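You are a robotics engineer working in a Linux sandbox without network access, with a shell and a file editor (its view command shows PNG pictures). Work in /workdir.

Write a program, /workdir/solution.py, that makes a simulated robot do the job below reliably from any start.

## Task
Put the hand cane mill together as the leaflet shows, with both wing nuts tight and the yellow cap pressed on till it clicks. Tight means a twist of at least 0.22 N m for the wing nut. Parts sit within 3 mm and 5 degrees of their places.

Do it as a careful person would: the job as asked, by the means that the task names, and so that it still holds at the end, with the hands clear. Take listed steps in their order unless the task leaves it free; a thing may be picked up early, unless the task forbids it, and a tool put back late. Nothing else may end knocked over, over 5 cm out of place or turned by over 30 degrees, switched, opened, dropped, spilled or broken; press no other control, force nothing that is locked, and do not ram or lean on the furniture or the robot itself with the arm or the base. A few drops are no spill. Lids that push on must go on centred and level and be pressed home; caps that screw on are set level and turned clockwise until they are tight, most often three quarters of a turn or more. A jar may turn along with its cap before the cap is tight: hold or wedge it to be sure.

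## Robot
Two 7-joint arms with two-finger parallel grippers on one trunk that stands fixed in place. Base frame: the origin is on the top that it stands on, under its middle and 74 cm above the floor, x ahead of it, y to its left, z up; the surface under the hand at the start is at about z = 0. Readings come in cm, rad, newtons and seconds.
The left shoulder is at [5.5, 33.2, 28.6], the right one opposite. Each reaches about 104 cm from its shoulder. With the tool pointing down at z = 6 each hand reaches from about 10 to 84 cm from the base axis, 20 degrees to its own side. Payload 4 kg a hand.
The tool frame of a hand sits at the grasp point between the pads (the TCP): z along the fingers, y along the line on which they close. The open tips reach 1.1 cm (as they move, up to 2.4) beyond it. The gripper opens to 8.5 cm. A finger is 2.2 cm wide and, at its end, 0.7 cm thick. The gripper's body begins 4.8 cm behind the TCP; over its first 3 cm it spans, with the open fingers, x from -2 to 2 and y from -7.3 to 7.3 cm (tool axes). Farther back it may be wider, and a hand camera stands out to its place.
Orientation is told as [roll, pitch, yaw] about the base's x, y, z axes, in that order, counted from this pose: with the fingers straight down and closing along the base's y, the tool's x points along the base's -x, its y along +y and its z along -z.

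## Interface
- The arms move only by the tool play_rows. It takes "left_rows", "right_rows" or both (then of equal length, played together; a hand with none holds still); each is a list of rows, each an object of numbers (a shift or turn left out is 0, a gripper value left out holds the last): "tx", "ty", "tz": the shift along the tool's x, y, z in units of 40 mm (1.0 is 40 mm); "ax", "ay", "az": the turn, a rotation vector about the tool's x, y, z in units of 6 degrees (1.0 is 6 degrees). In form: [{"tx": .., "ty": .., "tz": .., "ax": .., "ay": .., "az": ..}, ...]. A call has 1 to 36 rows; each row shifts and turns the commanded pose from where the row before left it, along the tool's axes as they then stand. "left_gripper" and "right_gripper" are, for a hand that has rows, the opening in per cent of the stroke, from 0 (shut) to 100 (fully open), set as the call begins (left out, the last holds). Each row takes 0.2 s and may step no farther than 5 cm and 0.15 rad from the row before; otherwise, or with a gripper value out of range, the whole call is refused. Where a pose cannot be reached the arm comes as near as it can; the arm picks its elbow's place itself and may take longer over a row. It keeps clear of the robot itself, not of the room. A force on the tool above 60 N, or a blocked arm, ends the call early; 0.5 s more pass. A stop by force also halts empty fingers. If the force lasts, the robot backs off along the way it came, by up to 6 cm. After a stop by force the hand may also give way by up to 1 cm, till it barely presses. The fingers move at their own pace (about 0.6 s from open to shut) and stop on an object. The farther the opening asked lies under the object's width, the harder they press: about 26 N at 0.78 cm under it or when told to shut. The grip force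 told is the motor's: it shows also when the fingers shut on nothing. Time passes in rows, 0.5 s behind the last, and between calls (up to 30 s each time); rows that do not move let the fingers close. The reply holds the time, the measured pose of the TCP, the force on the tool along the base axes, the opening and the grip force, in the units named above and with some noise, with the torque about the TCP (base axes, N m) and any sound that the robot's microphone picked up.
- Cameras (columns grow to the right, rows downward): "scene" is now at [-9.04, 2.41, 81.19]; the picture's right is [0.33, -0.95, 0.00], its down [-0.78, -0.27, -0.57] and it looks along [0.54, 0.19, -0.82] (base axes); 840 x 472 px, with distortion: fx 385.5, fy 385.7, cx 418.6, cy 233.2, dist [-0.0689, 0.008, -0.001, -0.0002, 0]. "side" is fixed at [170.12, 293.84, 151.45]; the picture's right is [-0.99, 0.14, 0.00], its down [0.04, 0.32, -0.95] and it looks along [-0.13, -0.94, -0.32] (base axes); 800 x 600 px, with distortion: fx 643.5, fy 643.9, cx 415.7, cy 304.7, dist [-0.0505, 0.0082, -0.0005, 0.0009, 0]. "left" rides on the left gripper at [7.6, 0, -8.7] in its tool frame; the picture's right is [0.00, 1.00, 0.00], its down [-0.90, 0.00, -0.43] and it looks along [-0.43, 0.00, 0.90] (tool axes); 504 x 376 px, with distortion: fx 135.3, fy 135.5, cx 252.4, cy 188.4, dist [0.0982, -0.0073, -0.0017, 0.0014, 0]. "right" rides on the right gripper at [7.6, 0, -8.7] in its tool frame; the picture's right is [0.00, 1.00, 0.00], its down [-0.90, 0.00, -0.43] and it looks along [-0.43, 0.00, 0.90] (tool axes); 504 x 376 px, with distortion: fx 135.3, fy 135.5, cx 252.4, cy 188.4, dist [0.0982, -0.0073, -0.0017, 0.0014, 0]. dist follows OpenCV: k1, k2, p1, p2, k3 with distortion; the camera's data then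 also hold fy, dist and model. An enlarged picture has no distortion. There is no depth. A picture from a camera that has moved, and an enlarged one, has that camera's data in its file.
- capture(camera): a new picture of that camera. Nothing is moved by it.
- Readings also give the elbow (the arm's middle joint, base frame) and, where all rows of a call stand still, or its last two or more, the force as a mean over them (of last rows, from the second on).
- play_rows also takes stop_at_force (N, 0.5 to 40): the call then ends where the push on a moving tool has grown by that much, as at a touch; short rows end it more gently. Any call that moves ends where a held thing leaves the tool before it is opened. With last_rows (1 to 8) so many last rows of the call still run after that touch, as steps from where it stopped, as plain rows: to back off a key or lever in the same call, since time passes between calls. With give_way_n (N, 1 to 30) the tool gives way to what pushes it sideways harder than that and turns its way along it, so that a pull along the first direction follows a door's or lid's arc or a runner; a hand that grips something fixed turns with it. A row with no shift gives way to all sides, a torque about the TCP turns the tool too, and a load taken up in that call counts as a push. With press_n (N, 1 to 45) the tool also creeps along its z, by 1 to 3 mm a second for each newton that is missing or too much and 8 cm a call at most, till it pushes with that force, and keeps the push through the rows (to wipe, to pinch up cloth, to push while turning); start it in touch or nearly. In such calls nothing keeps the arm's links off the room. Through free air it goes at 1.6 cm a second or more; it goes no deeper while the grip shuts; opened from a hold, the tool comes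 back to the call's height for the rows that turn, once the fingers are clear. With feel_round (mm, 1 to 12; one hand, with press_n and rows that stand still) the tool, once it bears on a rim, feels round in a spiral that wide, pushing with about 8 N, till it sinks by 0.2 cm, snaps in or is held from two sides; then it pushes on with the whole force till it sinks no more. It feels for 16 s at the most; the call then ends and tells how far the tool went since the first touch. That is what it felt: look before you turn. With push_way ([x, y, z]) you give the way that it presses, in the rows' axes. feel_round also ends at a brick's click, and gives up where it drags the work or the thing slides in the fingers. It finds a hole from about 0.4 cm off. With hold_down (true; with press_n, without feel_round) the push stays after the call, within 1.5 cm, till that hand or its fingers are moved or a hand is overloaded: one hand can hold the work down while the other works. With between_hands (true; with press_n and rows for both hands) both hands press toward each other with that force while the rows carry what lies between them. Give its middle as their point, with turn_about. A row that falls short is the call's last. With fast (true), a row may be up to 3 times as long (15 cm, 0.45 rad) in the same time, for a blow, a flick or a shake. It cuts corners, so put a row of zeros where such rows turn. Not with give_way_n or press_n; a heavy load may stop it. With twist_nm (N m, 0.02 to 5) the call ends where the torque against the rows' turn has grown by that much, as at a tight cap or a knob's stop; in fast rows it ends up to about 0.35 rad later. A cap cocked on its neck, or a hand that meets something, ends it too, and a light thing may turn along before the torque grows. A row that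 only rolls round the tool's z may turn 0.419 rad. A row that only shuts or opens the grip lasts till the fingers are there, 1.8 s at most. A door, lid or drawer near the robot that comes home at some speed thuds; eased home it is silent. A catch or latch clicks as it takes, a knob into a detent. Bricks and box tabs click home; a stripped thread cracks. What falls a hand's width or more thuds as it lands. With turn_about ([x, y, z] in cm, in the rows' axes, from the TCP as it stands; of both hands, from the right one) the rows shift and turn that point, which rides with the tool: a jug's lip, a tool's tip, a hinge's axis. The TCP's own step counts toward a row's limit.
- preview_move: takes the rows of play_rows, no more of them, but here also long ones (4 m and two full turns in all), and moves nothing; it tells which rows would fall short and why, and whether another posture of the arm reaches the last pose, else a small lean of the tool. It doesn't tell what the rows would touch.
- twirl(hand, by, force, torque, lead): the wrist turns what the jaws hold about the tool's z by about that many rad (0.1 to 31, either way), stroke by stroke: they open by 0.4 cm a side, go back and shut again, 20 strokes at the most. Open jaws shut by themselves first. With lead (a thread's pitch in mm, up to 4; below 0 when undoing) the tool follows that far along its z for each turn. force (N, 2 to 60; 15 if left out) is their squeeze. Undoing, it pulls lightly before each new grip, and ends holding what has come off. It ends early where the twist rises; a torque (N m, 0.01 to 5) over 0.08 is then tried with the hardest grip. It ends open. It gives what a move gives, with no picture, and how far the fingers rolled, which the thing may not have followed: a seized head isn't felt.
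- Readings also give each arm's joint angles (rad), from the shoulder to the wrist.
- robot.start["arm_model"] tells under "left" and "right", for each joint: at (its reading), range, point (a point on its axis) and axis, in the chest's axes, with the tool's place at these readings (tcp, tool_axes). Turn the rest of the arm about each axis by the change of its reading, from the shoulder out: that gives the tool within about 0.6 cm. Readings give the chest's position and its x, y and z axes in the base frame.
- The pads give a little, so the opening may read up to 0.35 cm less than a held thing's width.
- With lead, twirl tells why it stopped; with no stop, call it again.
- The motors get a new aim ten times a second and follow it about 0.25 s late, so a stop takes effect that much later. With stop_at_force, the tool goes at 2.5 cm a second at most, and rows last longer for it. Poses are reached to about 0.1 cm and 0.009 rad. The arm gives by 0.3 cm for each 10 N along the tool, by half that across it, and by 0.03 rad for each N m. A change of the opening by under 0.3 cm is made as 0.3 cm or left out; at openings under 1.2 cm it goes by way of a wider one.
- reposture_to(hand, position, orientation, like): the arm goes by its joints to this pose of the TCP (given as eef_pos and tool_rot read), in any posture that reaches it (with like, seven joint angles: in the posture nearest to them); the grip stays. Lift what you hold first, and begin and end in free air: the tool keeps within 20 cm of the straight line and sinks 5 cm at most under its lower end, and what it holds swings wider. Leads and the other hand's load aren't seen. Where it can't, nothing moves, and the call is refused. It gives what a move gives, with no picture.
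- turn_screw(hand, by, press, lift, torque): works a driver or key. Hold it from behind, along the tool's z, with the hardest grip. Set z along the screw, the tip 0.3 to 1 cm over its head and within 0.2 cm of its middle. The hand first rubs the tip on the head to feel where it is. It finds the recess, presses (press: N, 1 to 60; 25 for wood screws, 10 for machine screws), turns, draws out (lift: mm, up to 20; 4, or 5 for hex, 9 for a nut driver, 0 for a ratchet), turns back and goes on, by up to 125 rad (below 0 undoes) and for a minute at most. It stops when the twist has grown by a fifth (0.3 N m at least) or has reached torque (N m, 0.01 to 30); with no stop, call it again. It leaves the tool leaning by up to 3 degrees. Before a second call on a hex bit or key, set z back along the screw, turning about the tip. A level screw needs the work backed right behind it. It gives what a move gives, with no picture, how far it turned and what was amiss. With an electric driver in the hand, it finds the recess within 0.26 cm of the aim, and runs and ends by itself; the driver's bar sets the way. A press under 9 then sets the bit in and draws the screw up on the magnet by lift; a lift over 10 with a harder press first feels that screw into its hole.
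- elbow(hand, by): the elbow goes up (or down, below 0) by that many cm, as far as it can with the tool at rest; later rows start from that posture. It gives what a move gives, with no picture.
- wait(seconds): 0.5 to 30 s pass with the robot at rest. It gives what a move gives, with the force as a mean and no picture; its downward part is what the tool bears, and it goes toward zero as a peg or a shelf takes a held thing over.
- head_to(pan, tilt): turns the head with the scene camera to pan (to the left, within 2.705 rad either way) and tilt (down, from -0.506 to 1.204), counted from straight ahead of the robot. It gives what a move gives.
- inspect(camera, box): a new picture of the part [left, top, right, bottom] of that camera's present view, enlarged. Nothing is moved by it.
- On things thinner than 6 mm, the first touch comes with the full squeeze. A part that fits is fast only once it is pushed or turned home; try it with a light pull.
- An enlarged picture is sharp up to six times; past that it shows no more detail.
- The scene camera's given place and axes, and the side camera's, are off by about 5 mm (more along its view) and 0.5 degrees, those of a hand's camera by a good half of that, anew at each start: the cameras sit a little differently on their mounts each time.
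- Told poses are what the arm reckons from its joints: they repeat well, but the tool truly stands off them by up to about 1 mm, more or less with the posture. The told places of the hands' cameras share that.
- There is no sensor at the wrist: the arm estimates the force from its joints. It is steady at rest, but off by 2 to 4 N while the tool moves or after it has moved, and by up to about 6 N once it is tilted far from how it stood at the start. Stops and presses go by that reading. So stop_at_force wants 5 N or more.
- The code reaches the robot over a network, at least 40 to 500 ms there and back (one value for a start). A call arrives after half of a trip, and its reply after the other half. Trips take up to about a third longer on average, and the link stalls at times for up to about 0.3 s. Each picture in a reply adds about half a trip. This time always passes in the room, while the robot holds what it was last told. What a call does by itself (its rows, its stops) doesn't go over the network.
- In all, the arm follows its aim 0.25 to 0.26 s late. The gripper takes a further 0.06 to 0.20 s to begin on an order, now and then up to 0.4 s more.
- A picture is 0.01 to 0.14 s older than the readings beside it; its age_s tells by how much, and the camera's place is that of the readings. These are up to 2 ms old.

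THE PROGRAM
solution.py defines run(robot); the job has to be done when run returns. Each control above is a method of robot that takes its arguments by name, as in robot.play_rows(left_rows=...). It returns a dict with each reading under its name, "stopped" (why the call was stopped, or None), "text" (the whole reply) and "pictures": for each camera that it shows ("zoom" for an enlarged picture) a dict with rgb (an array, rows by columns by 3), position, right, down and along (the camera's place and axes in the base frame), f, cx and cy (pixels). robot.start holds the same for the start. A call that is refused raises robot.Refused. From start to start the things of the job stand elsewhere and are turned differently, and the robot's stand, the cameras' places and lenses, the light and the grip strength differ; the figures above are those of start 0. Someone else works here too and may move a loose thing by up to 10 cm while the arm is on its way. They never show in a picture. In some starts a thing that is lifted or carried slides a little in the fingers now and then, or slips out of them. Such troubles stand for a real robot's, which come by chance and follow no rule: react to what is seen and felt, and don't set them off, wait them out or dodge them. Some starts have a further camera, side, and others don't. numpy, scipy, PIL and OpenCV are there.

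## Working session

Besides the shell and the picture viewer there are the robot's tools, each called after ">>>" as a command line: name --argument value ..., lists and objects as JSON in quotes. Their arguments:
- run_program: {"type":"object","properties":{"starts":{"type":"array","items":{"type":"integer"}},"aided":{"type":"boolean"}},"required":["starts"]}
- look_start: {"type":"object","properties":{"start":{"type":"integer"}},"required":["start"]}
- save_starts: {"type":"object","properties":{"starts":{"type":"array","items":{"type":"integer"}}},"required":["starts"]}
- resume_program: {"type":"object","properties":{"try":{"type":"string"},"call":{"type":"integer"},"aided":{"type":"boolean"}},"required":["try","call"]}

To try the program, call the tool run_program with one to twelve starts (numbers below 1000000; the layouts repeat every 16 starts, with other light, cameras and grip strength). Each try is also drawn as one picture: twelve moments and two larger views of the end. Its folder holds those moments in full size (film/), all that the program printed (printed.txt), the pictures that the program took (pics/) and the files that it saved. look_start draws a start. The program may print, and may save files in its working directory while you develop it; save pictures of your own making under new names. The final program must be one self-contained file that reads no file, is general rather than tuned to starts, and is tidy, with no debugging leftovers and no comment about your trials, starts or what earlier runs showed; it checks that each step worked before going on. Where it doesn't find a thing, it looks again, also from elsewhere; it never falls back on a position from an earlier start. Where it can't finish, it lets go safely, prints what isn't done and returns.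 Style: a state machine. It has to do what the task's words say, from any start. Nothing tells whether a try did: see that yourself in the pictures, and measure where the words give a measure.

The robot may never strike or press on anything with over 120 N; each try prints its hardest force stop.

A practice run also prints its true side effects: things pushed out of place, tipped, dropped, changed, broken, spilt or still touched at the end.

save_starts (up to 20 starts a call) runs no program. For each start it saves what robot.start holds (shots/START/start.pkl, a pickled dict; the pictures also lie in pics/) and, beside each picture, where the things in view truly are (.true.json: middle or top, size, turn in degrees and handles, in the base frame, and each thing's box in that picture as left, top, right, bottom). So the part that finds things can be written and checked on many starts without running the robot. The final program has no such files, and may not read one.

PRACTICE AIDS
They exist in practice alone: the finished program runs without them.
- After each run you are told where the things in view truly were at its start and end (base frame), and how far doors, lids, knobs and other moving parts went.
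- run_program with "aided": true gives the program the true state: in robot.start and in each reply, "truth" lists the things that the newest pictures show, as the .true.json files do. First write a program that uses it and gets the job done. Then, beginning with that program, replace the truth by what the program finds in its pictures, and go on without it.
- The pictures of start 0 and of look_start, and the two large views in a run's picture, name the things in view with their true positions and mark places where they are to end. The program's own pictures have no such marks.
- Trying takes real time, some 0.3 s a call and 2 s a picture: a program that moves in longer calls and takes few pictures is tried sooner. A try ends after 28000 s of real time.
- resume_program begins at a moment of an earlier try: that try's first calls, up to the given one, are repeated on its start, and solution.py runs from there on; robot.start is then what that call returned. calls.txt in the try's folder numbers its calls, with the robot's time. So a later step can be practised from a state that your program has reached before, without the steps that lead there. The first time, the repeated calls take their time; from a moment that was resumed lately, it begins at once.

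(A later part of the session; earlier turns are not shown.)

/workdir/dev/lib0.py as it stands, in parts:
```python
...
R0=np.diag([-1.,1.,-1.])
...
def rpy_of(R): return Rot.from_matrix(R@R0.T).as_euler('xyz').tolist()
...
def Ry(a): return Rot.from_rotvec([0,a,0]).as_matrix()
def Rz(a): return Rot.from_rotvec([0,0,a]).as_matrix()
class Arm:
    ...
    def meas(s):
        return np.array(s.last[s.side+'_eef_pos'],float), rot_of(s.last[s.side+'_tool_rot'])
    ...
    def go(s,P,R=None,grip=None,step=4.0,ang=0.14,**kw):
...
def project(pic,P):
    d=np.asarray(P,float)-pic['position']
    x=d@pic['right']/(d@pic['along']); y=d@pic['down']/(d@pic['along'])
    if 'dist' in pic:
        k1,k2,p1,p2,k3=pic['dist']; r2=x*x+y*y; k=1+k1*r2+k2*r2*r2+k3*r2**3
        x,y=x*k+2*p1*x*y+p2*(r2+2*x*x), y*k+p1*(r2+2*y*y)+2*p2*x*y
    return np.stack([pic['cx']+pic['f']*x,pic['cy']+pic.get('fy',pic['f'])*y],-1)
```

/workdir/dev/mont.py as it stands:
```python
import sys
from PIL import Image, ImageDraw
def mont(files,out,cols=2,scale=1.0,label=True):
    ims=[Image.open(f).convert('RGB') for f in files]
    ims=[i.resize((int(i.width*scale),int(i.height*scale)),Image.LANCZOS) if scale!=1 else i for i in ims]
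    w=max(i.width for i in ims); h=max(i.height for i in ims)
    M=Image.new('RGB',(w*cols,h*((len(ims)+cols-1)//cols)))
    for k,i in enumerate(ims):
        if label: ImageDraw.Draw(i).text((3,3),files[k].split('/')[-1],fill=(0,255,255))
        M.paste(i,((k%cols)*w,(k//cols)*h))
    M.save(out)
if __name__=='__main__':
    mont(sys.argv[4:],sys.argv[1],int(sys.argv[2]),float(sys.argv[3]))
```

View /tmp/a.png

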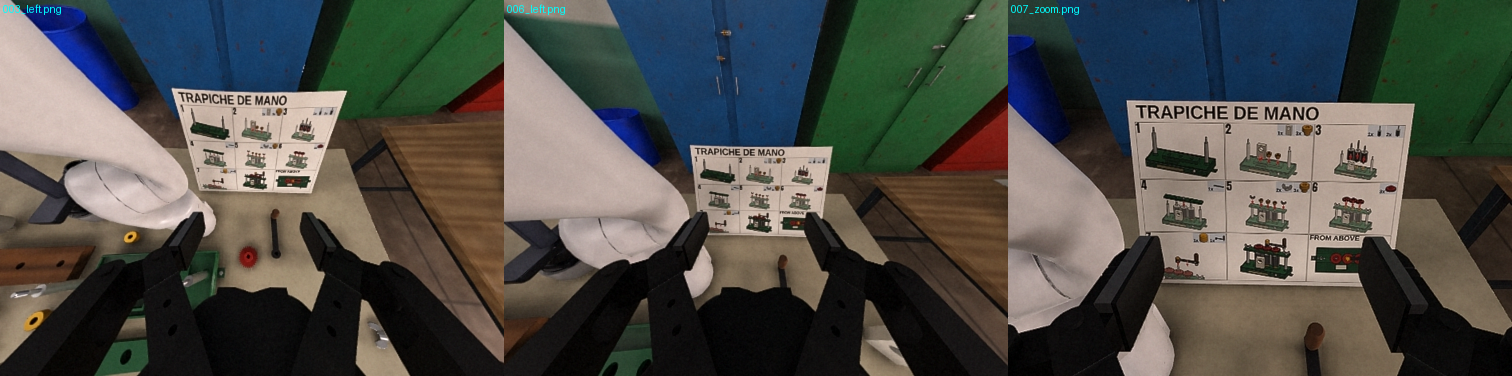

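```bash
cd /workdir; cat > dev/tri.py <<'EOF'
import json, numpy as np, cv2, sys
def load(f):
    p=json.load(open(f.replace('.png','.json')))
    for k in ('position','right','down','along'): p[k]=np.array(p[k])
    return p
def ray(p,u,v):
    if 'dist' in p:
        K=np.array([[p['f'],0,p['cx']],[0,p['fy'],p['cy']],[0,0,1]])
        x,y=cv2.undistortPointsIter(np.array([[[u,v]]],float),K,np.array(p['dist'],float),None,None,(3,50,1e-9))[0,0]
    else: x,y=(u-p['cx'])/p['f'],(v-p['cy'])/p['f']
    d=p['along']+x*p['right']+y*p['down']; return p['position'],d/np.linalg.norm(d)
def tri(rays):
    A=sum(np.eye(3)-np.outer(d,d) for o,d in rays); b=sum((np.eye(3)-np.outer(d,d))@o for o,d in rays)
    return np.linalg.solve(A,b)
def onz(p,u,v,z):
    o,d=ray(p,u,v); return o+d*(z-o[2])/d[2]
EOF
cd dev; python3 -c "
from tri import *
a=load('../runs/002_start6/pics/001_zoom.png'); b=load('../runs/003_start6/pics/007_zoom.png')
print(tri([ray(a,555,372),ray(b,119,101)]),tri([ray(a,31,84),ray(b,406,103)]),tri([ray(a,810,219),ray(b,135,283)]),tri([ray(a,445,43),ray(b,388,285)]))"
```

```text
[-20.85181778  30.35565794  26.1594689 ] [-19.44127154  71.86734664  26.70205656] [-5.77419814 29.92388848  0.5124925 ] [-4.91065872 72.57732247  0.47480438]
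```

```bash
cd /workdir; cat dev/lib0.py > solution.py; cat >> solution.py <<'EOF'
def run(robot):
    L=Arm(robot,'left')
    L.go([22,55,42],R0)
    L.go([14,53,36],Ry(0.9)@R0)
    A=np.array([-20.85,30.36,26.16]);B=np.array([-19.44,71.87,26.7]);C=np.array([-5.77,29.92,0.5])
    for k,y in enumerate((50,53,60)):
        L.go([3,y,17],Ry(0.9)@R0)
        p=robot.capture(camera='left')['pictures']['left']
        for j in range(3):
            c=[A+(B-A)*u+(C-A)*v for u in (k/3,(k+1)/3) for v in (0.11+j*0.29,0.11+(j+1)*0.295)]
            uv=project(p,np.array(c))
            box=[int(max(0,uv[:,0].min())),int(max(0,uv[:,1].min())),int(uv[:,0].max()),int(uv[:,1].max())]
            print(box)
            r=robot.inspect(camera='left',box=box)
            print(r['text'])
EOF
```

```text
(no output)
```

>>> run_program --starts '[6]'

```text
start 6: the program ran to its end; ended at 12 s after 17 calls; force stops 0; side effects: none; picture: runs/004_start6/film.png
truly, at the start (base frame, cm): flanged bush middle [26.7, 2.0, 1.3], turned -22.0 degrees; flanged bush middle [10.1, 14.0, 1.3], turned -170.0 degrees; flanged bush middle [31.7, -7.2, 1.3], turned -145.0 degrees; flanged bush middle [31.5, -15.6, 1.3], turned 44.0 degrees; flanged bush middle [40.1, -4.6, 1.3], turned -161.0 degrees; flanged bush middle [25.2, -11.1, 1.3], turned -140.0 degrees; short-shaft roller middle [5.9, -19.9, 7.7], turned -90.0 degrees; gear middle [27.6, 44.9, 1.2], turned -73.0 degrees; long-shaft roller middle [34.4, 3.3, 9.4], turned -119.0 degrees; gear middle [41.1, 52.2, 1.2], turned -157.0 degrees; short-shaft roller middle [22.1, -26.2, 7.7], turned -106.0 degrees; gear middle [16.0, 48.9, 1.2], turned -100.0 degrees; bearing plate middle [33.8, 23.0, 0.7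], turned 91.0 degrees; crank middle [9.7, 57.2, 3.9], turned 180.0 degrees; cane guide middle [17.1, 75.9, 4.5], turned 58.0 degrees; wing nut middle [30.6, 79.4, 0.7], turned 5.0 degrees
truly, at the end (base frame, cm): flanged bush middle [26.7, 2.0, 1.3], turned -22.0 degrees; flanged bush middle [10.1, 14.0, 1.3], turned -170.0 degrees; flanged bush middle [31.7, -7.2, 1.3], turned -145.0 degrees; flanged bush middle [31.5, -15.6, 1.3], turned 44.0 degrees; flanged bush middle [40.1, -4.6, 1.3], turned -161.0 degrees; flanged bush middle [25.2, -11.1, 1.3], turned -140.0 degrees; short-shaft roller middle [5.9, -19.9, 7.7], turned -90.0 degrees; gear middle [27.6, 44.9, 1.2], turned -73.0 degrees; long-shaft roller middle [34.4, 3.3, 9.4], turned -119.0 degrees; gear middle [41.1, 52.2, 1.2], turned -157.0 degrees; short-shaft roller middle [22.1, -26.2, 7.7], turned -106.0 degrees; gear middle [16.0, 48.9, 1.2], turned -100.0 degrees; bearing plate middle [33.8, 23.0, 0.7], turned 91.0 degrees; crank middle [9.7, 57.2, 3.9], turned 180.0 degrees; cane guide middle [17.1, 75.9, 4.5], turned 58.0 degrees; wing nut middle [30.6, 79.4, 0.7], turned 5.0 degrees
left cmd [22. 55. 42.] err [-0.03 -0.03 -0.02] [ 0.002  0.    -0.   ] F [-2.2, -0.8, 2.6] w 8.52 q [-0.817, -0.105, 0.11, 1.595, 0.014, 1.648, -2.215] t 1.6
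left cmd [14. 53. 36.] err [-0.06 -0.07  0.01] [ 0.006  0.002 -0.   ] F [-1.1, -1.7, 2.7] w 8.52 q [-0.597, 0.239, -0.052, 1.803, 0.457, 1.894, -2.639] t 3.8
left cmd [ 3. 50. 17.] err [-0.05 -0.03  0.  ] [0.003 0.002 0.003] F [-1.6, -0.5, 4.8] w 8.52 q [-0.7, 0.454, -0.028, 2.405, 0.581, 1.138, -2.964] t 5.9
[32, 0, 209, 101]
3.38 times; it has an f, cx and cy of its own
[100, 92, 217, 162]
4.78 times; it has an f, cx and cy of its own
[135, 157, 222, 201]
6.25 times; it has an f, cx and cy of its own
left cmd [ 3. 53. 17.] err [-0.01  0.03  0.  ] [ 0.001 -0.001  0.005] F [-3.1, -1.3, 2.7] w 8.52 q [-0.752, 0.473, 0.014, 2.342, 0.628, 1.148, -2.892] t 8.3
[157, 0, 307, 103]
3.58 times; it has an f, cx and cy of its own
[186, 99, 288, 164]
5.04 times; it has an f, cx and cy of its own
[200, 160, 278, 202]
6.53 times; it has an f, cx and cy of its own
left cmd [ 3. 60. 17.] err [-0.08  0.02 -0.01] [0.001 0.001 0.003] F [-2.0, -1.9, 3.2] w 8.52 q [-0.866, 0.531, 0.061, 2.183, 0.71, 1.176, -2.758] t 10.9
[229, 0, 388, 103]
3.48 times; it has an f, cx and cy of its own
[236, 100, 342, 165]
4.93 times; it has an f, cx and cy of its own
[238, 162, 320, 204]
6.28 times; it has an f, cx and cy of its own
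```

```bash
cd /workdir; ls runs/004_start6/pics/*.png; python3 dev/mont.py /tmp/a.png 3 1.25 $(ls runs/004_start6/pics/*zoom.png | awk '{a[NR]=$0} END{for(i=1;i<=3;i++)for(j=0;j<3;j++)print a[i+3*j]}')
```

```text
runs/004_start6/pics/000_left.png
runs/004_start6/pics/000_right.png
runs/004_start6/pics/000_scene.png
runs/004_start6/pics/000_side.png
runs/004_start6/pics/005_left.png
runs/004_start6/pics/006_zoom.png
runs/004_start6/pics/007_zoom.png
runs/004_start6/pics/008_zoom.png
runs/004_start6/pics/010_left.png
runs/004_start6/pics/011_zoom.png
runs/004_start6/pics/012_zoom.png
runs/004_start6/pics/013_zoom.png
runs/004_start6/pics/016_left.png
runs/004_start6/pics/017_zoom.png
runs/004_start6/pics/018_zoom.png
runs/004_start6/pics/019_zoom.png
```

View /tmp/a.png

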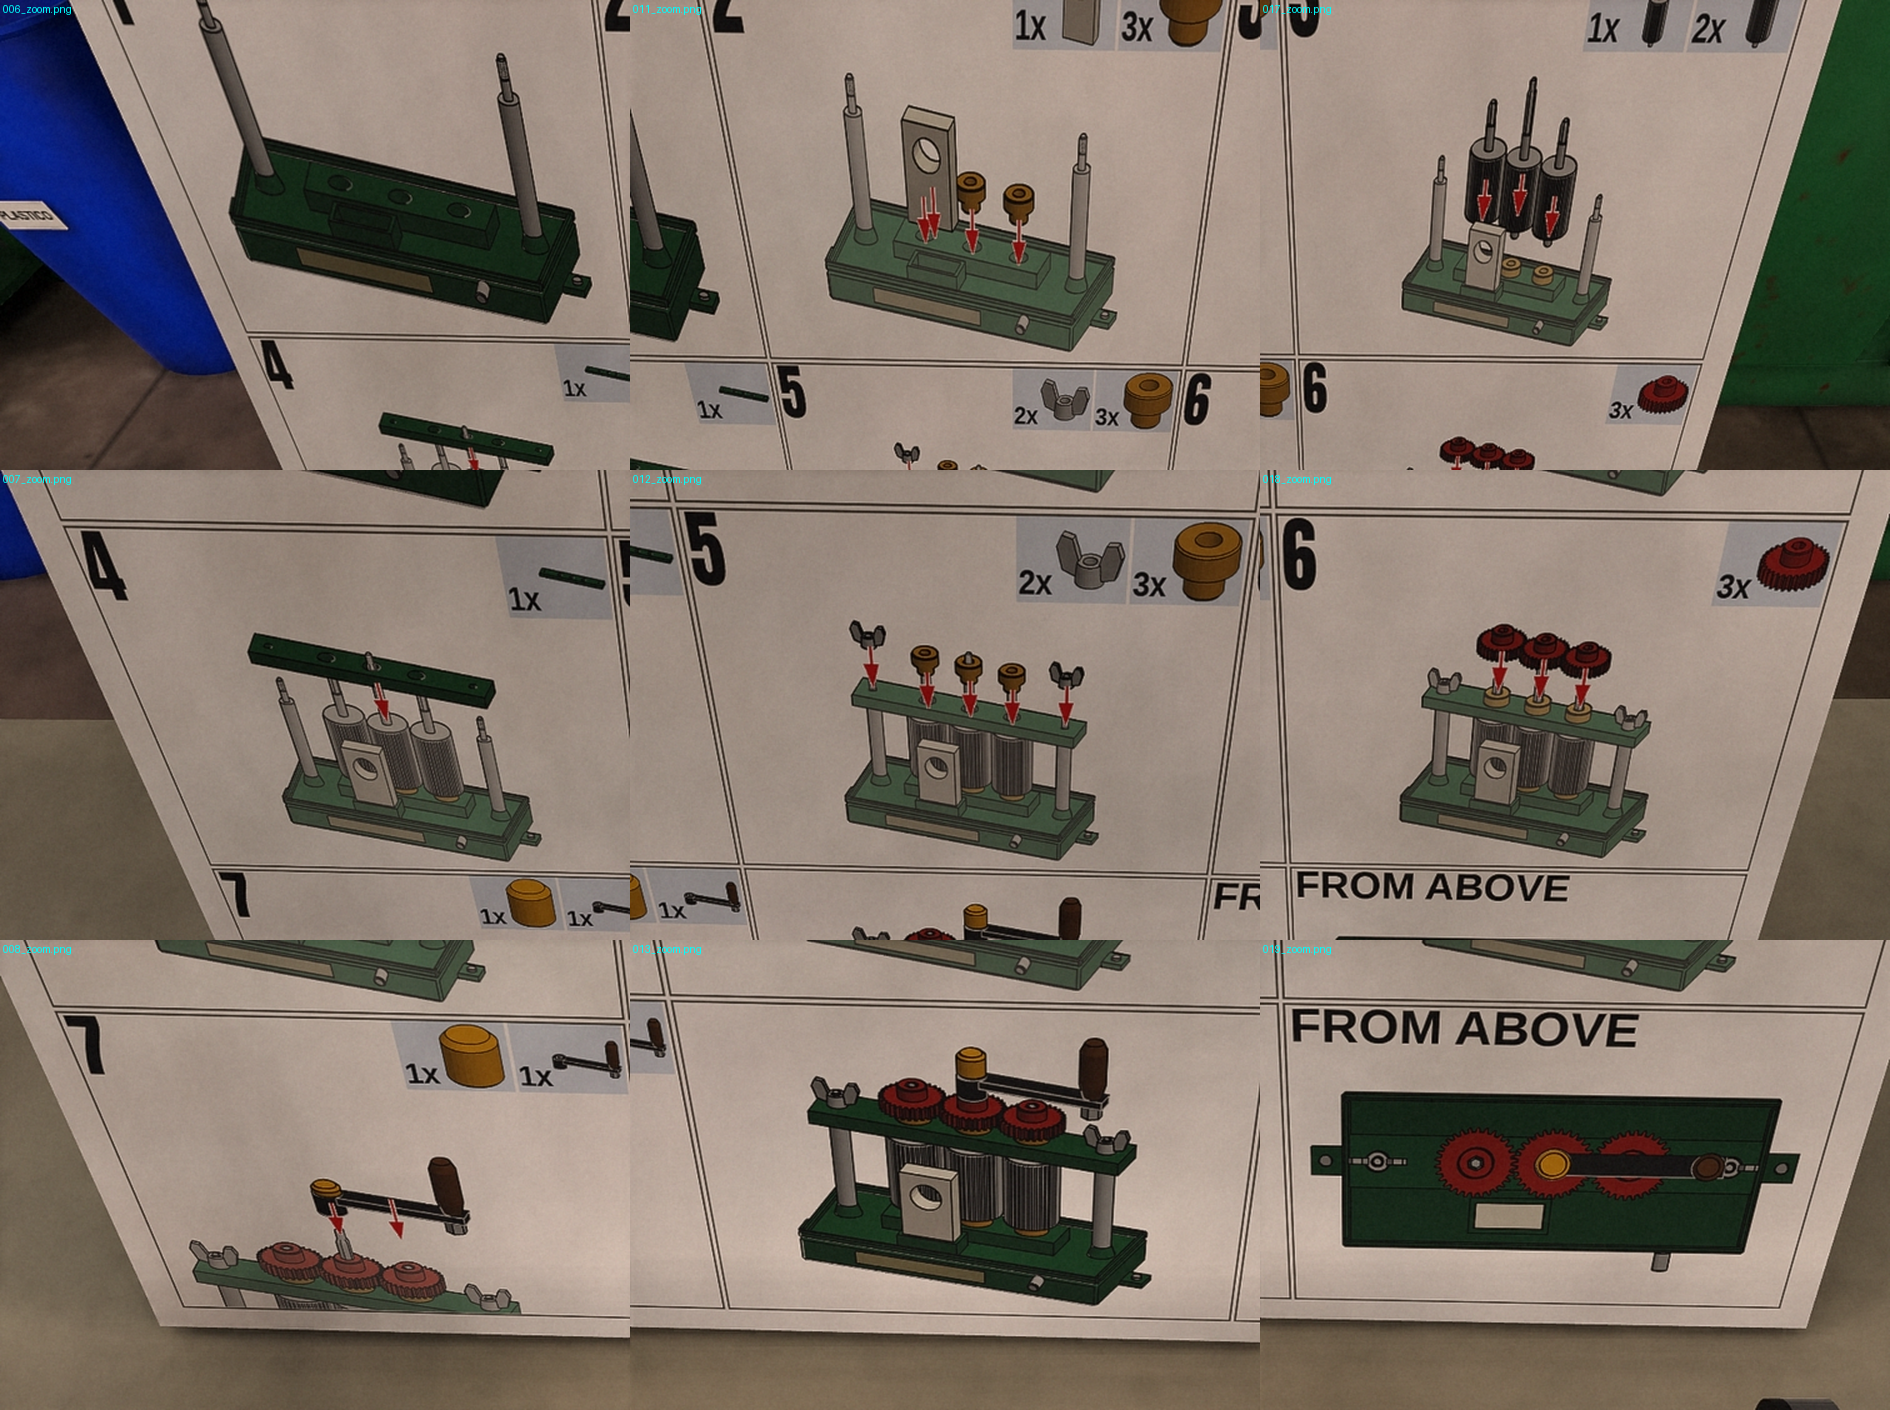

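```bash
cd /workdir; cat >> dev/lib0.py <<'EOF'
CAM=np.array([7.6,0,-8.7])
def campic(arm):
    P,R=arm.meas()
    return dict(position=P+R@CAM,right=R@np.array([0,1.,0]),down=R@np.array([-0.9022,0,-0.4314]),along=R@np.array([-0.4314,0,0.9022]),f=135.3,fy=135.5,cx=252.4,cy=188.4,dist=[0.0982,-0.0073,-0.0017,0.0014,0])
def zoom(arm,X,rad,tag=''):
    p=campic(arm); X=np.array(X,float)
    c=[X+rad*(a*p['right']+b*p['down']*0.75) for a in(-1,1) for b in(-1,1)]
    uv=project(p,np.array(c))
    box=[int(max(0,uv[:,0].min())),int(max(0,uv[:,1].min())),int(min(503,uv[:,0].max())),int(min(375,uv[:,1].max()))]
    r=arm.robot.inspect(camera=arm.side,box=box)
    z=r['pictures']['zoom']; z['tag']=tag; z['side']=arm.side; z['P'],z['R']=arm.meas(); z['grip']=arm.last[arm.side+'_grip_width']; z['q']=arm.last[arm.side+'_joint angles']
    SHOTS.append(z)
    return z
SHOTS=[]
def view(arm,X,R,dist,off=0.0):
    "camera looks at X along its optical axis turned by off towards the fingers"
    a=math.radians(25.56)+off
    d=R@np.array([-math.sin(a),0,math.cos(a)])
    return arm.go(np.array(X,float)-d*dist-R@CAM,R)
def save(name='shots.pkl'): pickle.dump(SHOTS,open(name,'wb'))
EOF
cat dev/lib0.py > solution.py; cat >> solution.py <<'EOF'
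def run(robot):
    L=Arm(robot,'left'); R=Arm(robot,'right')
    def tour(arm,X,rad,tag,poses,dist):
        for yaw,pitch in poses:
            view(arm,X,Rz(yaw)@Ry(pitch)@R0,dist); zoom(arm,X,rad,tag)
    tour(L,[35.5,59.5,1.2],4,'gear',[(0,0.446),(0,-0.5)],21)
    tour(L,[41.2,44,1],3,'nut',[(0,0.446),(0,-0.2),(-0.8,0.0)],27)
    tour(L,[50.1,60,4.5],7,'guide',[(0,0),(0.9,-0.3)],27)
    tour(L,[53.2,69.4,3.9],8,'crank',[(0.5,0),(0.5,0.446),(0.7,-0.5)],28)
    L.go([40,65,35],Rz(-0.8)@R0)
    tour(L,[50.1,60,4.5],7,'guide',[(-1.6,-0.2)],29)
    L.go([35,60,40],R0)
    tour(R,[43.8,-14.6,2.6],9,'roller',[(0,0.446),(-0.15,-0.2)],24)
    tour(R,[56,-8.6,1.3],3,'bush',[(0,0.446),(0,-0.3)],22)
    R.go([35,-5,35],R0)
    tour(R,[20.5,19.5,9.4],13,'long',[(1.2,-0.3)],32)
    save()
EOF
```

```text
(no output)
```

>>> run_program --starts '[0]'

```text
start 0: the program ran to its end; ended at 62 s after 35 calls; force stops 0; side effects: none; picture: runs/005_start0/film.png
truly, at the start (base frame, cm): flanged bush middle [50.0, 9.6, 1.3], turned 90.0 degrees; flanged bush middle [52.0, 2.1, 1.3], turned -7.0 degrees; flanged bush middle [61.3, -17.1, 1.3], turned 77.0 degrees; flanged bush middle [59.4, 11.9, 1.3], turned 27.0 degrees; flanged bush middle [56.0, -8.6, 1.3], turned 155.0 degrees; flanged bush middle [54.8, -12.9, 1.3], turned -75.0 degrees; short-shaft roller middle [28.8, 17.4, 7.7], turned -63.0 degrees; gear middle [59.6, 39.8, 1.2], turned 71.0 degrees; long-shaft roller middle [20.5, 19.5, 9.4], turned 99.0 degrees; gear middle [29.5, 37.2, 1.2], turned 6.0 degrees; short-shaft roller middle [43.8, -14.6, 2.6], turned -98.0 degrees; gear middle [35.5, 59.5, 1.2], turned 158.0 degrees; bearing plate middle [51.4, 31.7, 0.7], turned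 94.0 degrees; crank middle [53.2, 69.4, 3.9], turned 132.0 degrees; cane guide middle [50.1, 60.0, 4.5], turned 171.0 degrees; wing nut middle [41.2, 44.0, 0.7], turned -136.0 degrees
truly, at the end (base frame, cm): flanged bush middle [50.0, 9.6, 1.3], turned 90.0 degrees; flanged bush middle [52.0, 2.1, 1.3], turned -7.0 degrees; flanged bush middle [61.3, -17.1, 1.3], turned 77.0 degrees; flanged bush middle [59.4, 11.9, 1.3], turned 27.0 degrees; flanged bush middle [56.0, -8.6, 1.3], turned 155.0 degrees; flanged bush middle [54.8, -12.9, 1.3], turned -75.0 degrees; short-shaft roller middle [28.8, 17.4, 7.7], turned -63.0 degrees; gear middle [59.6, 39.8, 1.2], turned 71.0 degrees; long-shaft roller middle [20.5, 19.5, 9.4], turned 99.0 degrees; gear middle [29.5, 37.2, 1.2], turned 6.0 degrees; short-shaft roller middle [43.8, -14.6, 2.6], turned -98.0 degrees; gear middle [35.5, 59.5, 1.2], turned 158.0 degrees; bearing plate middle [51.4, 31.7, 0.7], turned 94.0 degrees; crank middle [53.2, 69.4, 3.9], turned 132.0 degrees; cane guide middle [50.1, 60.0, 4.5], turned 171.0 degrees; wing nut middle [41.2, 44.0, 0.7], turned -136.0 degrees
3 q [-0.555, 0.12, -0.096, 2.347, -0.155, 0.497, -2.552] t 12.5
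left cmd [38.38 46.9  16.66] err [-0.04  0.07 -0.03] [0.001 0.001 0.001] F [0.1, 0.3, 0.1] w 8.53 q [-0.595, 0.305, -0.232, 2.016, 0.096, 0.831, -2.033] t 16.0
left cmd [46.05 60.   20.16] err [-0.05  0.02 -0.02] [-0.005  0.004  0.002] F [-0.1, -0.9, 0.5] w 8.53 q [-0.602, 0.508, -0.007, 1.534, 0.0, 1.107, -2.546] t 18.7
left cmd [44.82 53.35 18.26] err [-0.05  0.02  0.04] [ 0.002 -0.002  0.002] F [-0.5, -0.1, -0.5] w 8.53 q [0.452, 0.466, 1.147, 2.037, -0.552, 0.667, -3.058] t 21.9
left cmd [49.27 67.25 20.46] err [-0.01 -0.02  0.09] [ 0.005 -0.002 -0.002] F [0.6, 1.2, -0.2] w 8.53 q [-0.239, 0.75, 0.845, 1.286, -0.552, 1.335, -2.571] t 25.0
left cmd [55.92 70.89 20.77] err [-2.06 -1.14 -0.07] [ 0.069 -0.122  0.   ] F [-0.2, 0.3, -0.6] w 8.53 q [-0.539, 1.164, 0.756, 0.298, -0.611, 2.051, -2.869] t 27.5
left cmd [44.12 61.75 16.28] err [-1.41 -0.75 -2.08] [ 0.064 -0.122  0.001] F [0.9, 0.0, 0.3] w 8.53 q [-0.052, 0.442, 0.78, 2.379, -2.175, 0.387, -1.068] t 32.2
left cmd [40. 65. 35.] err [-3.75 -2.02 -2.49] [ 0.07  -0.122  0.001] F [-0.5, -0.1, 0.3] w 8.53 q [-0.168, 0.218, 0.81, 1.623, -0.227, 1.244, -1.328] t 36.9
left cmd [50.34 68.28 20.64] err [-1.96 -1.13 -0.95] [ 0.067 -0.125  0.   ] F [-0.4, 1.0, 0.1] w 8.53 q [-0.511, 0.675, 0.492, 1.328, -0.496, 1.274, -0.452] t 39.5
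left cmd [35. 60. 40.] err [-4.19 -2.36 -3.55] [ 0.072 -0.127  0.003] F [1.7, 0.2, -0.5] w 8.53 q [0.044, -0.052, 0.836, 1.719, -0.002, 1.316, -2.351] t 43.4
right cmd [ 46.9  -14.6   15.47] err [-0.06 -0.06 -0.01] [ 0.003 -0.001  0.002] F [-2.0, 0.2, -0.7] w 8.53 q [0.335, 0.78, 0.021, 1.292, -0.15, 1.497, 2.873] t 45.9
right cmd [ 38.59 -13.81  14.75] err [-0.08 -0.01  0.  ] [-0.002 -0.001  0.003] F [1.0, -1.3, -0.5] w 8.53 q [0.862, 0.302, 0.269, 2.128, 0.108, 0.578, 2.297] t 48.4
right cmd [59.1  -8.6  12.17] err [-0.01  0.01 -0.03] [-0.002  0.001  0.003] F [-0.3, -1.1, -0.2] w 8.53 q [0.353, 1.222, 0.005, 0.442, -0.161, 1.899, 2.775] t 51.9
right cmd [50.9  -8.6  11.39] err [-0.09 -0.01  0.09] [0.006 0.    0.002] F [-0.6, -0.6, 0.3] w 8.53 q [0.663, 0.552, 0.099, 1.857, 0.229, 0.492, 2.368] t 55.0
right cmd [35. -5. 35.] err [-0.04  0.    0.07] [-0.002 -0.002 -0.   ] F [-0.7, -0.3, -0.1] w 8.53 q [0.733, 0.218, -0.044, 1.47, 0.01, 1.454, 2.365] t 58.2
right cmd [16.19  8.42 26.83] err [-0.12  0.04  0.04] [-0.002  0.003 -0.   ] F [-0.3, -0.4, -0.6] w 8.53 q [1.002, 0.154, -0.412, 1.885, 0.161, 0.831, 2.848] t 61.1
```

```bash
cd /workdir; ls runs/005_start0/; python3 dev/mont.py /tmp/a.png 4 1 $(ls runs/005_start0/pics/*zoom.png)
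```

```text
calls.txt
film
film.png
pics
printed.txt
shots.pkl
solution.py
```

View /tmp/a.png

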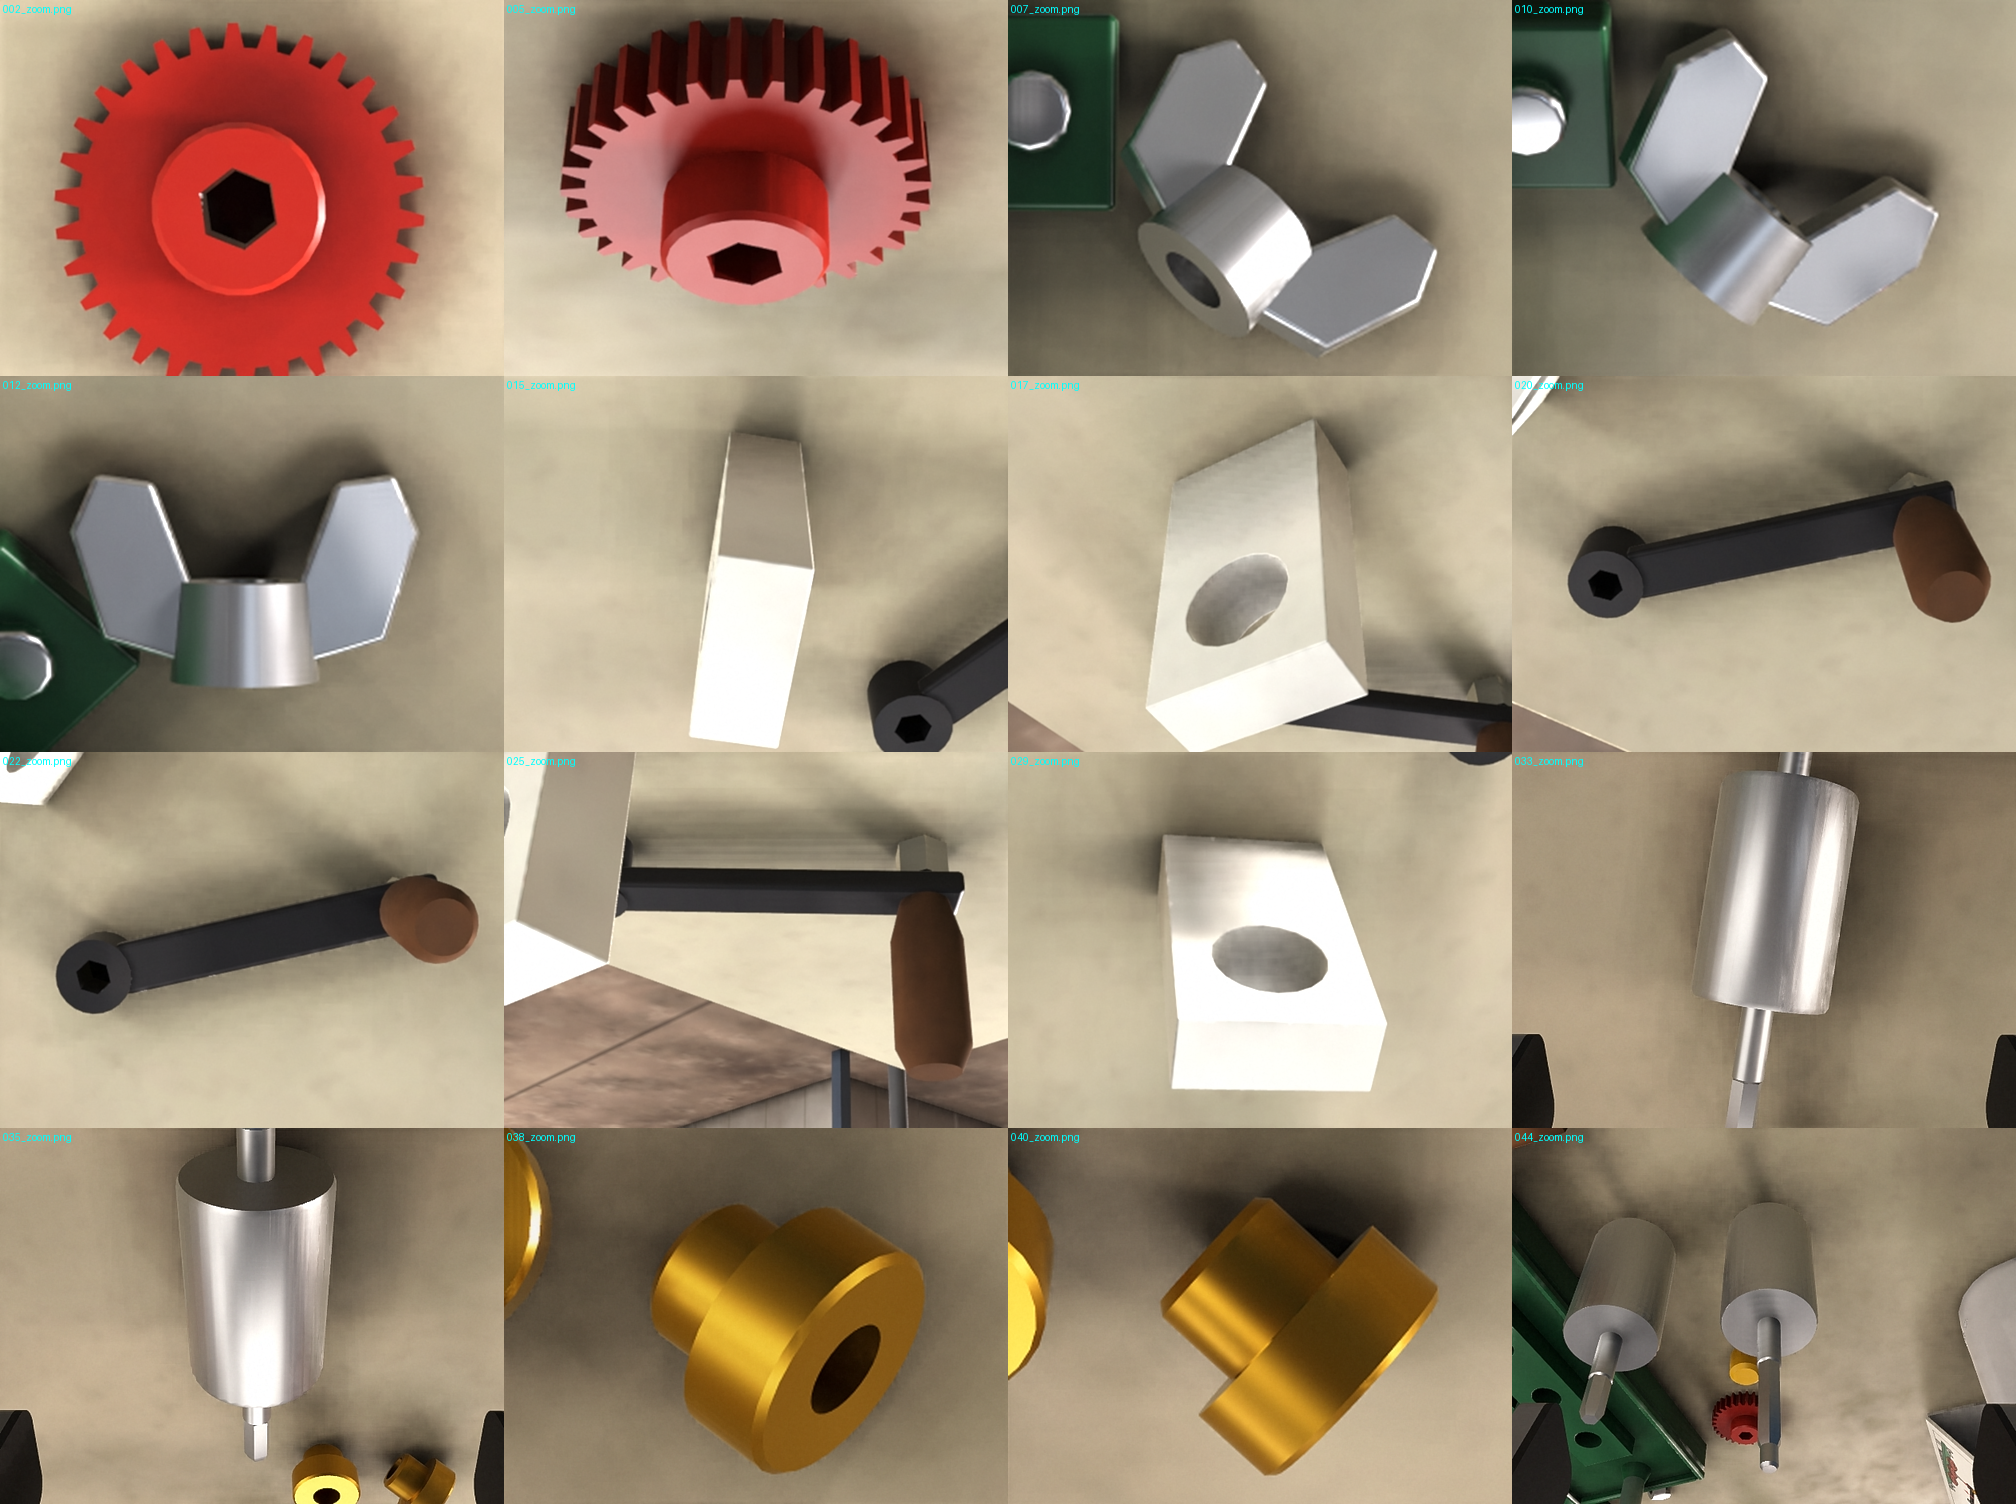

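```bash
cd /workdir; cat > dev/kin.py <<'EOF'
import numpy as np, math, pickle
from scipy.spatial.transform import Rotation as Rot
def axang(a,t):
    K=np.array([[0,-a[2],a[1]],[a[2],0,-a[0]],[-a[1],a[0],0]]); return np.eye(3)+math.sin(t)*K+(1-math.cos(t))*K@K
class Kin:
    def __init__(s,start,side):
        m=start['arm_model'][side]; A=np.array(start['chest axes']).T; c=np.array(start['chest position'])
        s.at=np.array(m['at']); s.lim=np.array(m['range']); s.pt=np.array(m['point'])@A.T+c; s.ax=np.array(m['axis'])@A.T
        s.ax/=np.linalg.norm(s.ax,axis=1)[:,None]
        s.tcp=A@np.array(m['tcp'])+c; s.R=A@np.array(m['tool_axes']).T
    def fk(s,q):
        R=np.eye(3);t=np.zeros(3);P=[];A=[]
        for i in range(7):
            P.append(R@s.pt[i]+t);A.append(R@s.ax[i])
            Q=axang(s.ax[i],q[i]-s.at[i]); t=t+R@(s.pt[i]-Q@s.pt[i]); R=R@Q
        return R@s.tcp+t,R@s.R,np.array(P),np.array(A)
    def ik(s,P,R,q,n=60):
        q=np.array(q,float)
        for _ in range(n):
            p,r,pt,ax=s.fk(q)
            e=np.r_[(P-p)/30,Rot.from_matrix(R@r.T).as_rotvec()]
            if np.abs(e).max()<1e-4: break
            J=np.r_[np.cross(ax,p-pt).T/30,ax.T]; J[:,2]=0
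            d=J.T@np.linalg.solve(J@J.T+1e-3*np.eye(6),e); q+=d*min(1,0.5/np.abs(d).max())
        return q,np.abs(e).max()
if __name__=='__main__':
    d=pickle.load(open('/workdir/shots/0/start.pkl','rb'))
    np.set_printoptions(precision=3,suppress=True)
    for side in('left','right'):
        k=Kin(d,side); p,r,pt,ax=k.fk(np.zeros(7)); print(side,p,r,np.c_[pt,ax],sep='\n')
EOF
python3 dev/kin.py
```

```text
left
[  5.994  32.857 133.046]
[[-1. -0. -0.]
 [ 0. -1. -0.]
 [-0. -0.  1.]]
[[  6.     32.99   15.76    0.      0.     -1.   ]
 [  6.004  33.527  28.59    0.      1.      0.   ]
 [  5.997  34.161  49.633   0.     -0.      1.   ]
 [  5.999  33.522  70.667   0.      1.      0.   ]
 [  5.995  32.886  91.511  -0.      0.      1.   ]
 [  5.998  32.873 102.096   0.      1.      0.   ]
 [  5.992  32.854 118.836  -0.     -0.      1.   ]]
right
[  6.021 -32.881 133.058]
[[-1. -0.  0.]
 [ 0. -1.  0.]
 [ 0.  0.  1.]]
[[  6.    -33.01   15.76    0.      0.      1.   ]
 [  6.004 -33.548  28.59    0.      1.      0.   ]
 [  5.998 -34.188  49.628  -0.      0.     -1.   ]
 [  6.001 -33.554  70.672   0.      1.      0.   ]
 [  6.008 -32.91   91.521  -0.     -0.     -1.   ]
 [  6.011 -32.889 102.108   0.      1.     -0.   ]
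 [  6.018 -32.876 118.848  -0.     -0.     -1.   ]]
```

```bash
cd /workdir/dev; python3 -c "
from tri import *
a=load('../shots/2/pics/000_scene.png')
print(onz(a,357,214,5),onz(a,338,212,5),onz(a,378,217,5))
a=load('../runs/002_start6/pics/004_zoom.png')
for z in (4,5,6): print([onz(a,u,v,z).round(2) for u,v in ((285,219),(364,250),(445,282))])
print([onz(a,u,v,1.4).round(2) for u,v in ((317,56),(408,88),(482,114),(557,141),(654,176))])
print([onz(a,u,v,0.5).round(2) for u,v in ((601,368),(148,189))])
"; cd ..; cat dev/lib0.py > solution.py; sed -e '/^if __name__/,$d' dev/kin.py >> solution.py; cat >> solution.py <<'EOF'
def qguess(side,P,R):
    sh=np.array([6,33 if side=='left' else -33,28.6]); W=P-R[:,2]*30.95; d=W-sh
    az=math.atan2(d[1],d[0]); D=np.linalg.norm(d); a,b=42.08,31.43
    q4=math.acos(np.clip((D*D-a*a-b*b)/(2*a*b),-1,1)); q2=math.atan2(math.hypot(d[0],d[1]),d[2])-math.atan2(b*math.sin(q4),a+b*math.cos(q4))
    M=(Rz(az)@Ry(q2+q4)).T@R@np.diag([-1,-1,1.])
    q5,q6,q7=Rot.from_matrix(M).as_euler('ZYZ')
    s=1 if side=='left' else -1
    return np.array([-s*az,q2,0,q4,s*q5,q6,s*q7])
def jump(arm,P,R):
    q=qguess(arm.side,np.array(P,float),R); t=time.time(); c=arm.last['clock']
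    try:
        arm.last=arm.robot.reposture_to(hand=arm.side,position=[float(x) for x in P],orientation=rpy_of(R),like=q.tolist())
    except arm.robot.Refused as e:
        print('refused',e,q.round(2)); return False
    arm.P=np.array(P,float);arm.R=R
    P2,R2=arm.meas()
    print('jump',q.round(2),arm.last[arm.side+'_joint angles'],'err',(P2-arm.P).round(2),np.round(Rot.from_matrix(R2@R.T).as_rotvec(),3),'dt',round(arm.last['clock']-c,1),round(time.time()-t,1))
    return True
def jview(arm,X,R,dist,off=0.0):
    a=math.radians(25.56)+off
    d=R@np.array([-math.sin(a),0,math.cos(a)])
    return jump(arm,np.array(X,float)-d*dist-R@CAM,R)
def run(robot):
    L=Arm(robot,'left'); R=Arm(robot,'right')
    C=np.array([38.5,25,6])
    jump(R,[30,-35,40],Rz(0.6)@R0)
    for yaw,pitch,dist in [(-0.6,0,36),(-0.6,0.44,32),(-1.57,0,36),(-1.57,-0.4,40),(-2.3,0.2,34),(-3.14,0,36),(-3.14,-0.5,42),(-4.0,0.2,34),(-4.71,0,36),(-4.71,-0.4,40),(-5.6,0,36)]:
        if jview(L,C,Rz(yaw)@Ry(pitch)@R0,dist):
            L.last=robot.wait(seconds=0.5)
            zoom(L,C,21,'base'); zoom(L,C,10,'basez')
    jump(L,[35,65,40],Rz(-0.5)@R0)
    jump(R,[28,-15,30],Rz(2)@R0)
    jump(R,[28,-10,12],Rz(2)@R0)
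    for g in (100,75,50,25,0):
        R.go(R.P,grip=g); R.last=robot.wait(seconds=1)
        zoom(R,R.P+R.R[:,2]*0.5,7,'fing')
        zoom(R,R.P+R.R[:,2]*1+R.R[:,1]*g/100*4.25,2.5,'fing')
    save()
EOF
```

```text
[39.81454889 25.73301888  5.        ] [39.6206084  30.91040345  5.        ] [39.78273355 20.02272528  5.        ]
[array([20.8 , 30.17,  4.  ]), array([20.78, 24.59,  4.  ]), array([20.75, 18.98,  4.  ])]
[array([20.39, 29.8 ,  5.  ]), array([20.37, 24.3 ,  5.  ]), array([20.34, 18.76,  5.  ])]
[array([19.97, 29.43,  6.  ]), array([19.96, 24.  ,  6.  ]), array([19.92, 18.54,  6.  ])]
[array([34.21, 34.8 ,  1.4 ]), array([34.3 , 27.87,  1.4 ]), array([34.39, 22.35,  1.4 ]), array([34.42, 16.84,  1.4 ]), array([34.45,  9.85,  1.4 ])]
[array([20.57,  8.17,  0.5 ]), array([20.67, 40.97,  0.5 ])]
```

>>> run_program --starts '[2]'

```text
start 2: the program ran to its end; ended at 98 s after 65 calls; force stops 0; side effects: none; picture: runs/006_start2/film.png
truly, at the start (base frame, cm): flanged bush middle [43.4, 4.9, 1.3], turned -1.0 degrees; flanged bush middle [59.6, -23.6, 1.3], turned 90.0 degrees; flanged bush middle [47.0, -13.2, 1.3], turned -23.0 degrees; flanged bush middle [31.0, 23.9, 1.3], turned 165.0 degrees; flanged bush middle [49.9, 6.8, 1.3], turned -32.0 degrees; flanged bush middle [36.5, -25.5, 1.3], turned 127.0 degrees; short-shaft roller middle [20.2, 5.2, 7.7], turned 170.0 degrees; gear middle [32.9, 46.6, 1.2], turned 70.0 degrees; long-shaft roller middle [51.7, -21.8, 9.4], turned -81.0 degrees; gear middle [42.2, 49.8, 1.2], turned -49.0 degrees; short-shaft roller middle [54.9, -12.8, 7.7], turned 96.0 degrees; gear middle [56.5, 32.4, 1.2], turned -57.0 degrees; bearing plate middle [57.1, 9.1, 0.7], turned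 -94.0 degrees; crank middle [56.1, 61.8, 3.9], turned 30.0 degrees; cane guide middle [22.1, 25.1, 4.5], turned 47.0 degrees; wing nut middle [50.0, 53.2, 0.7], turned 113.0 degrees
truly, at the end (base frame, cm): flanged bush middle [43.4, 4.9, 1.3], turned -1.0 degrees; flanged bush middle [47.0, -13.2, 1.3], turned -23.0 degrees; flanged bush middle [31.0, 23.9, 1.3], turned 165.0 degrees; flanged bush middle [49.9, 6.8, 1.3], turned -32.0 degrees; flanged bush middle [36.5, -25.5, 1.3], turned 127.0 degrees; short-shaft roller middle [20.2, 5.2, 7.7], turned 170.0 degrees; gear middle [32.9, 46.6, 1.2], turned 70.0 degrees; long-shaft roller middle [51.7, -21.8, 9.4], turned -81.0 degrees; gear middle [42.2, 49.8, 1.2], turned -49.0 degrees; short-shaft roller middle [54.9, -12.8, 7.7], turned 96.0 degrees; gear middle [56.5, 32.4, 1.2], turned -57.0 degrees; bearing plate middle [57.1, 9.1, 0.7], turned -94.0 degrees; crank middle [56.1, 61.8, 3.9], turned 30.0 degrees; cane guide middle [22.1, 25.1, 4.5], turned 47.0 degrees; wing nut middle [50.0, 53.2, 0.7], turned 113.0 degrees; wing nut middle [33.9, 59.7, 0.7], turned 76.0 degrees
err [ 0.02  0.04 -0.03] [0.003 0.002 0.001] dt 5.2 4.0
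jump [-0.63  0.28  0.    1.72 -0.33  1.39 -0.84] [-0.607, 0.278, 0.037, 1.724, -0.335, 1.398, -0.826] err [-0.05  0.04 -0.02] [-0.002 -0.002 -0.   ] dt 3.4 2.5
jump [ 0.34  0.06  0.    1.88  0.2   1.13 -1.26] [0.248, 0.066, -0.091, 1.869, 0.206, 1.14, -1.26] err [0.01 0.02 0.07] [-0.004  0.003 -0.001] dt 3.8 2.7
jump [ 0.2   0.26  0.    1.58  0.    1.3  -0.2 ] [0.185, 0.264, -0.014, 1.58, 0.009, 1.299, -0.204] err [ 0.01 -0.    0.06] [ 0.005 -0.002  0.004] dt 4.5 2.5
refused it found no way there; nothing moved [ 0.11  1.23  0.    0.   -0.08  2.41 -0.16]
jump [ 0.17  0.03  0.    1.91 -0.15  1.05  0.75] [0.11, 0.035, -0.061, 1.906, -0.141, 1.052, 0.75] err [-0.02  0.01 -0.05] [ 0.002  0.002 -0.002] dt 4.3 2.9
jump [ 0.46  0.15  0.    1.73 -0.    1.26  1.11] [0.379, 0.157, -0.087, 1.721, 0.016, 1.272, 1.1] err [ 0.03 -0.02  0.  ] [0.003 0.005 0.001] dt 2.4 1.4
jump [0.88 0.53 0.   1.33 0.25 1.6  0.65] [0.867, 0.527, -0.019, 1.335, 0.255, 1.595, 0.648] err [-0.05 -0.01 -0.06] [-0.002  0.002  0.002] dt 2.8 2.1
jump [ 0.46 -0.01  0.    1.9  -0.    1.25  2.  ] [0.457, -0.012, 0.002, 1.904, 0.002, 1.248, 2.005] err [-0.02  0.04 -0.01] [ 0.001 -0.002 -0.002] dt 5.4 4.1
jump [-0.83  0.28  0.    1.22  0.    1.63 -1.81] [-0.82, 0.283, 0.026, 1.227, -0.009, 1.63, -1.794] err [ 0.06 -0.01 -0.02] [ 0.001 -0.003 -0.003] dt 12.3 10.4
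jump [ 0.69 -0.03  0.    1.92 -0.    1.26 -1.83] [0.503, -0.028, -0.176, 1.913, -0.003, 1.258, -1.822] err [-0.03  0.06 -0.05] [-0.003  0.001 -0.003] dt 63.6 2.4
jump [ 0.81  0.33  0.    2.19  0.    0.62 -1.95] [0.785, 0.326, -0.017, 2.19, 0.005, 0.625, -1.944] err [ 0.03 -0.01 -0.03] [0.002 0.003 0.004] dt 2.6 2.0
right cmd [ 28. -10.  12.] err [ 0.02 -0.01 -0.03] [0.002 0.003 0.004] F [0.4, -1.5, 0.5] w 8.51 q [0.785, 0.326, -0.017, 2.192, 0.003, 0.623, -1.944] t 82.1
right cmd [ 28. -10.  12.] err [ 0.02 -0.01 -0.03] [0.002 0.003 0.004] F [0.6, -1.5, 0.6] w 6.4 q [0.785, 0.326, -0.017, 2.192, 0.003, 0.623, -1.944] t 85.7
right cmd [ 28. -10.  12.] err [ 0.02 -0.01 -0.03] [0.002 0.003 0.004] F [0.3, -1.4, 0.5] w 4.19 q [0.785, 0.326, -0.017, 2.192, 0.005, 0.623, -1.944] t 89.2
right cmd [ 28. -10.  12.] err [ 0.02 -0.01 -0.03] [0.002 0.003 0.004] F [0.5, -1.5, 0.4] w 2.11 q [0.785, 0.326, -0.017, 2.192, 0.003, 0.623, -1.944] t 92.4
right cmd [ 28. -10.  12.] err [ 0.02 -0.01 -0.03] [0.002 0.003 0.004] F [0.4, -1.6, 0.4] w 0.0 q [0.785, 0.326, -0.017, 2.192, 0.003, 0.623, -1.944] t 95.6
```

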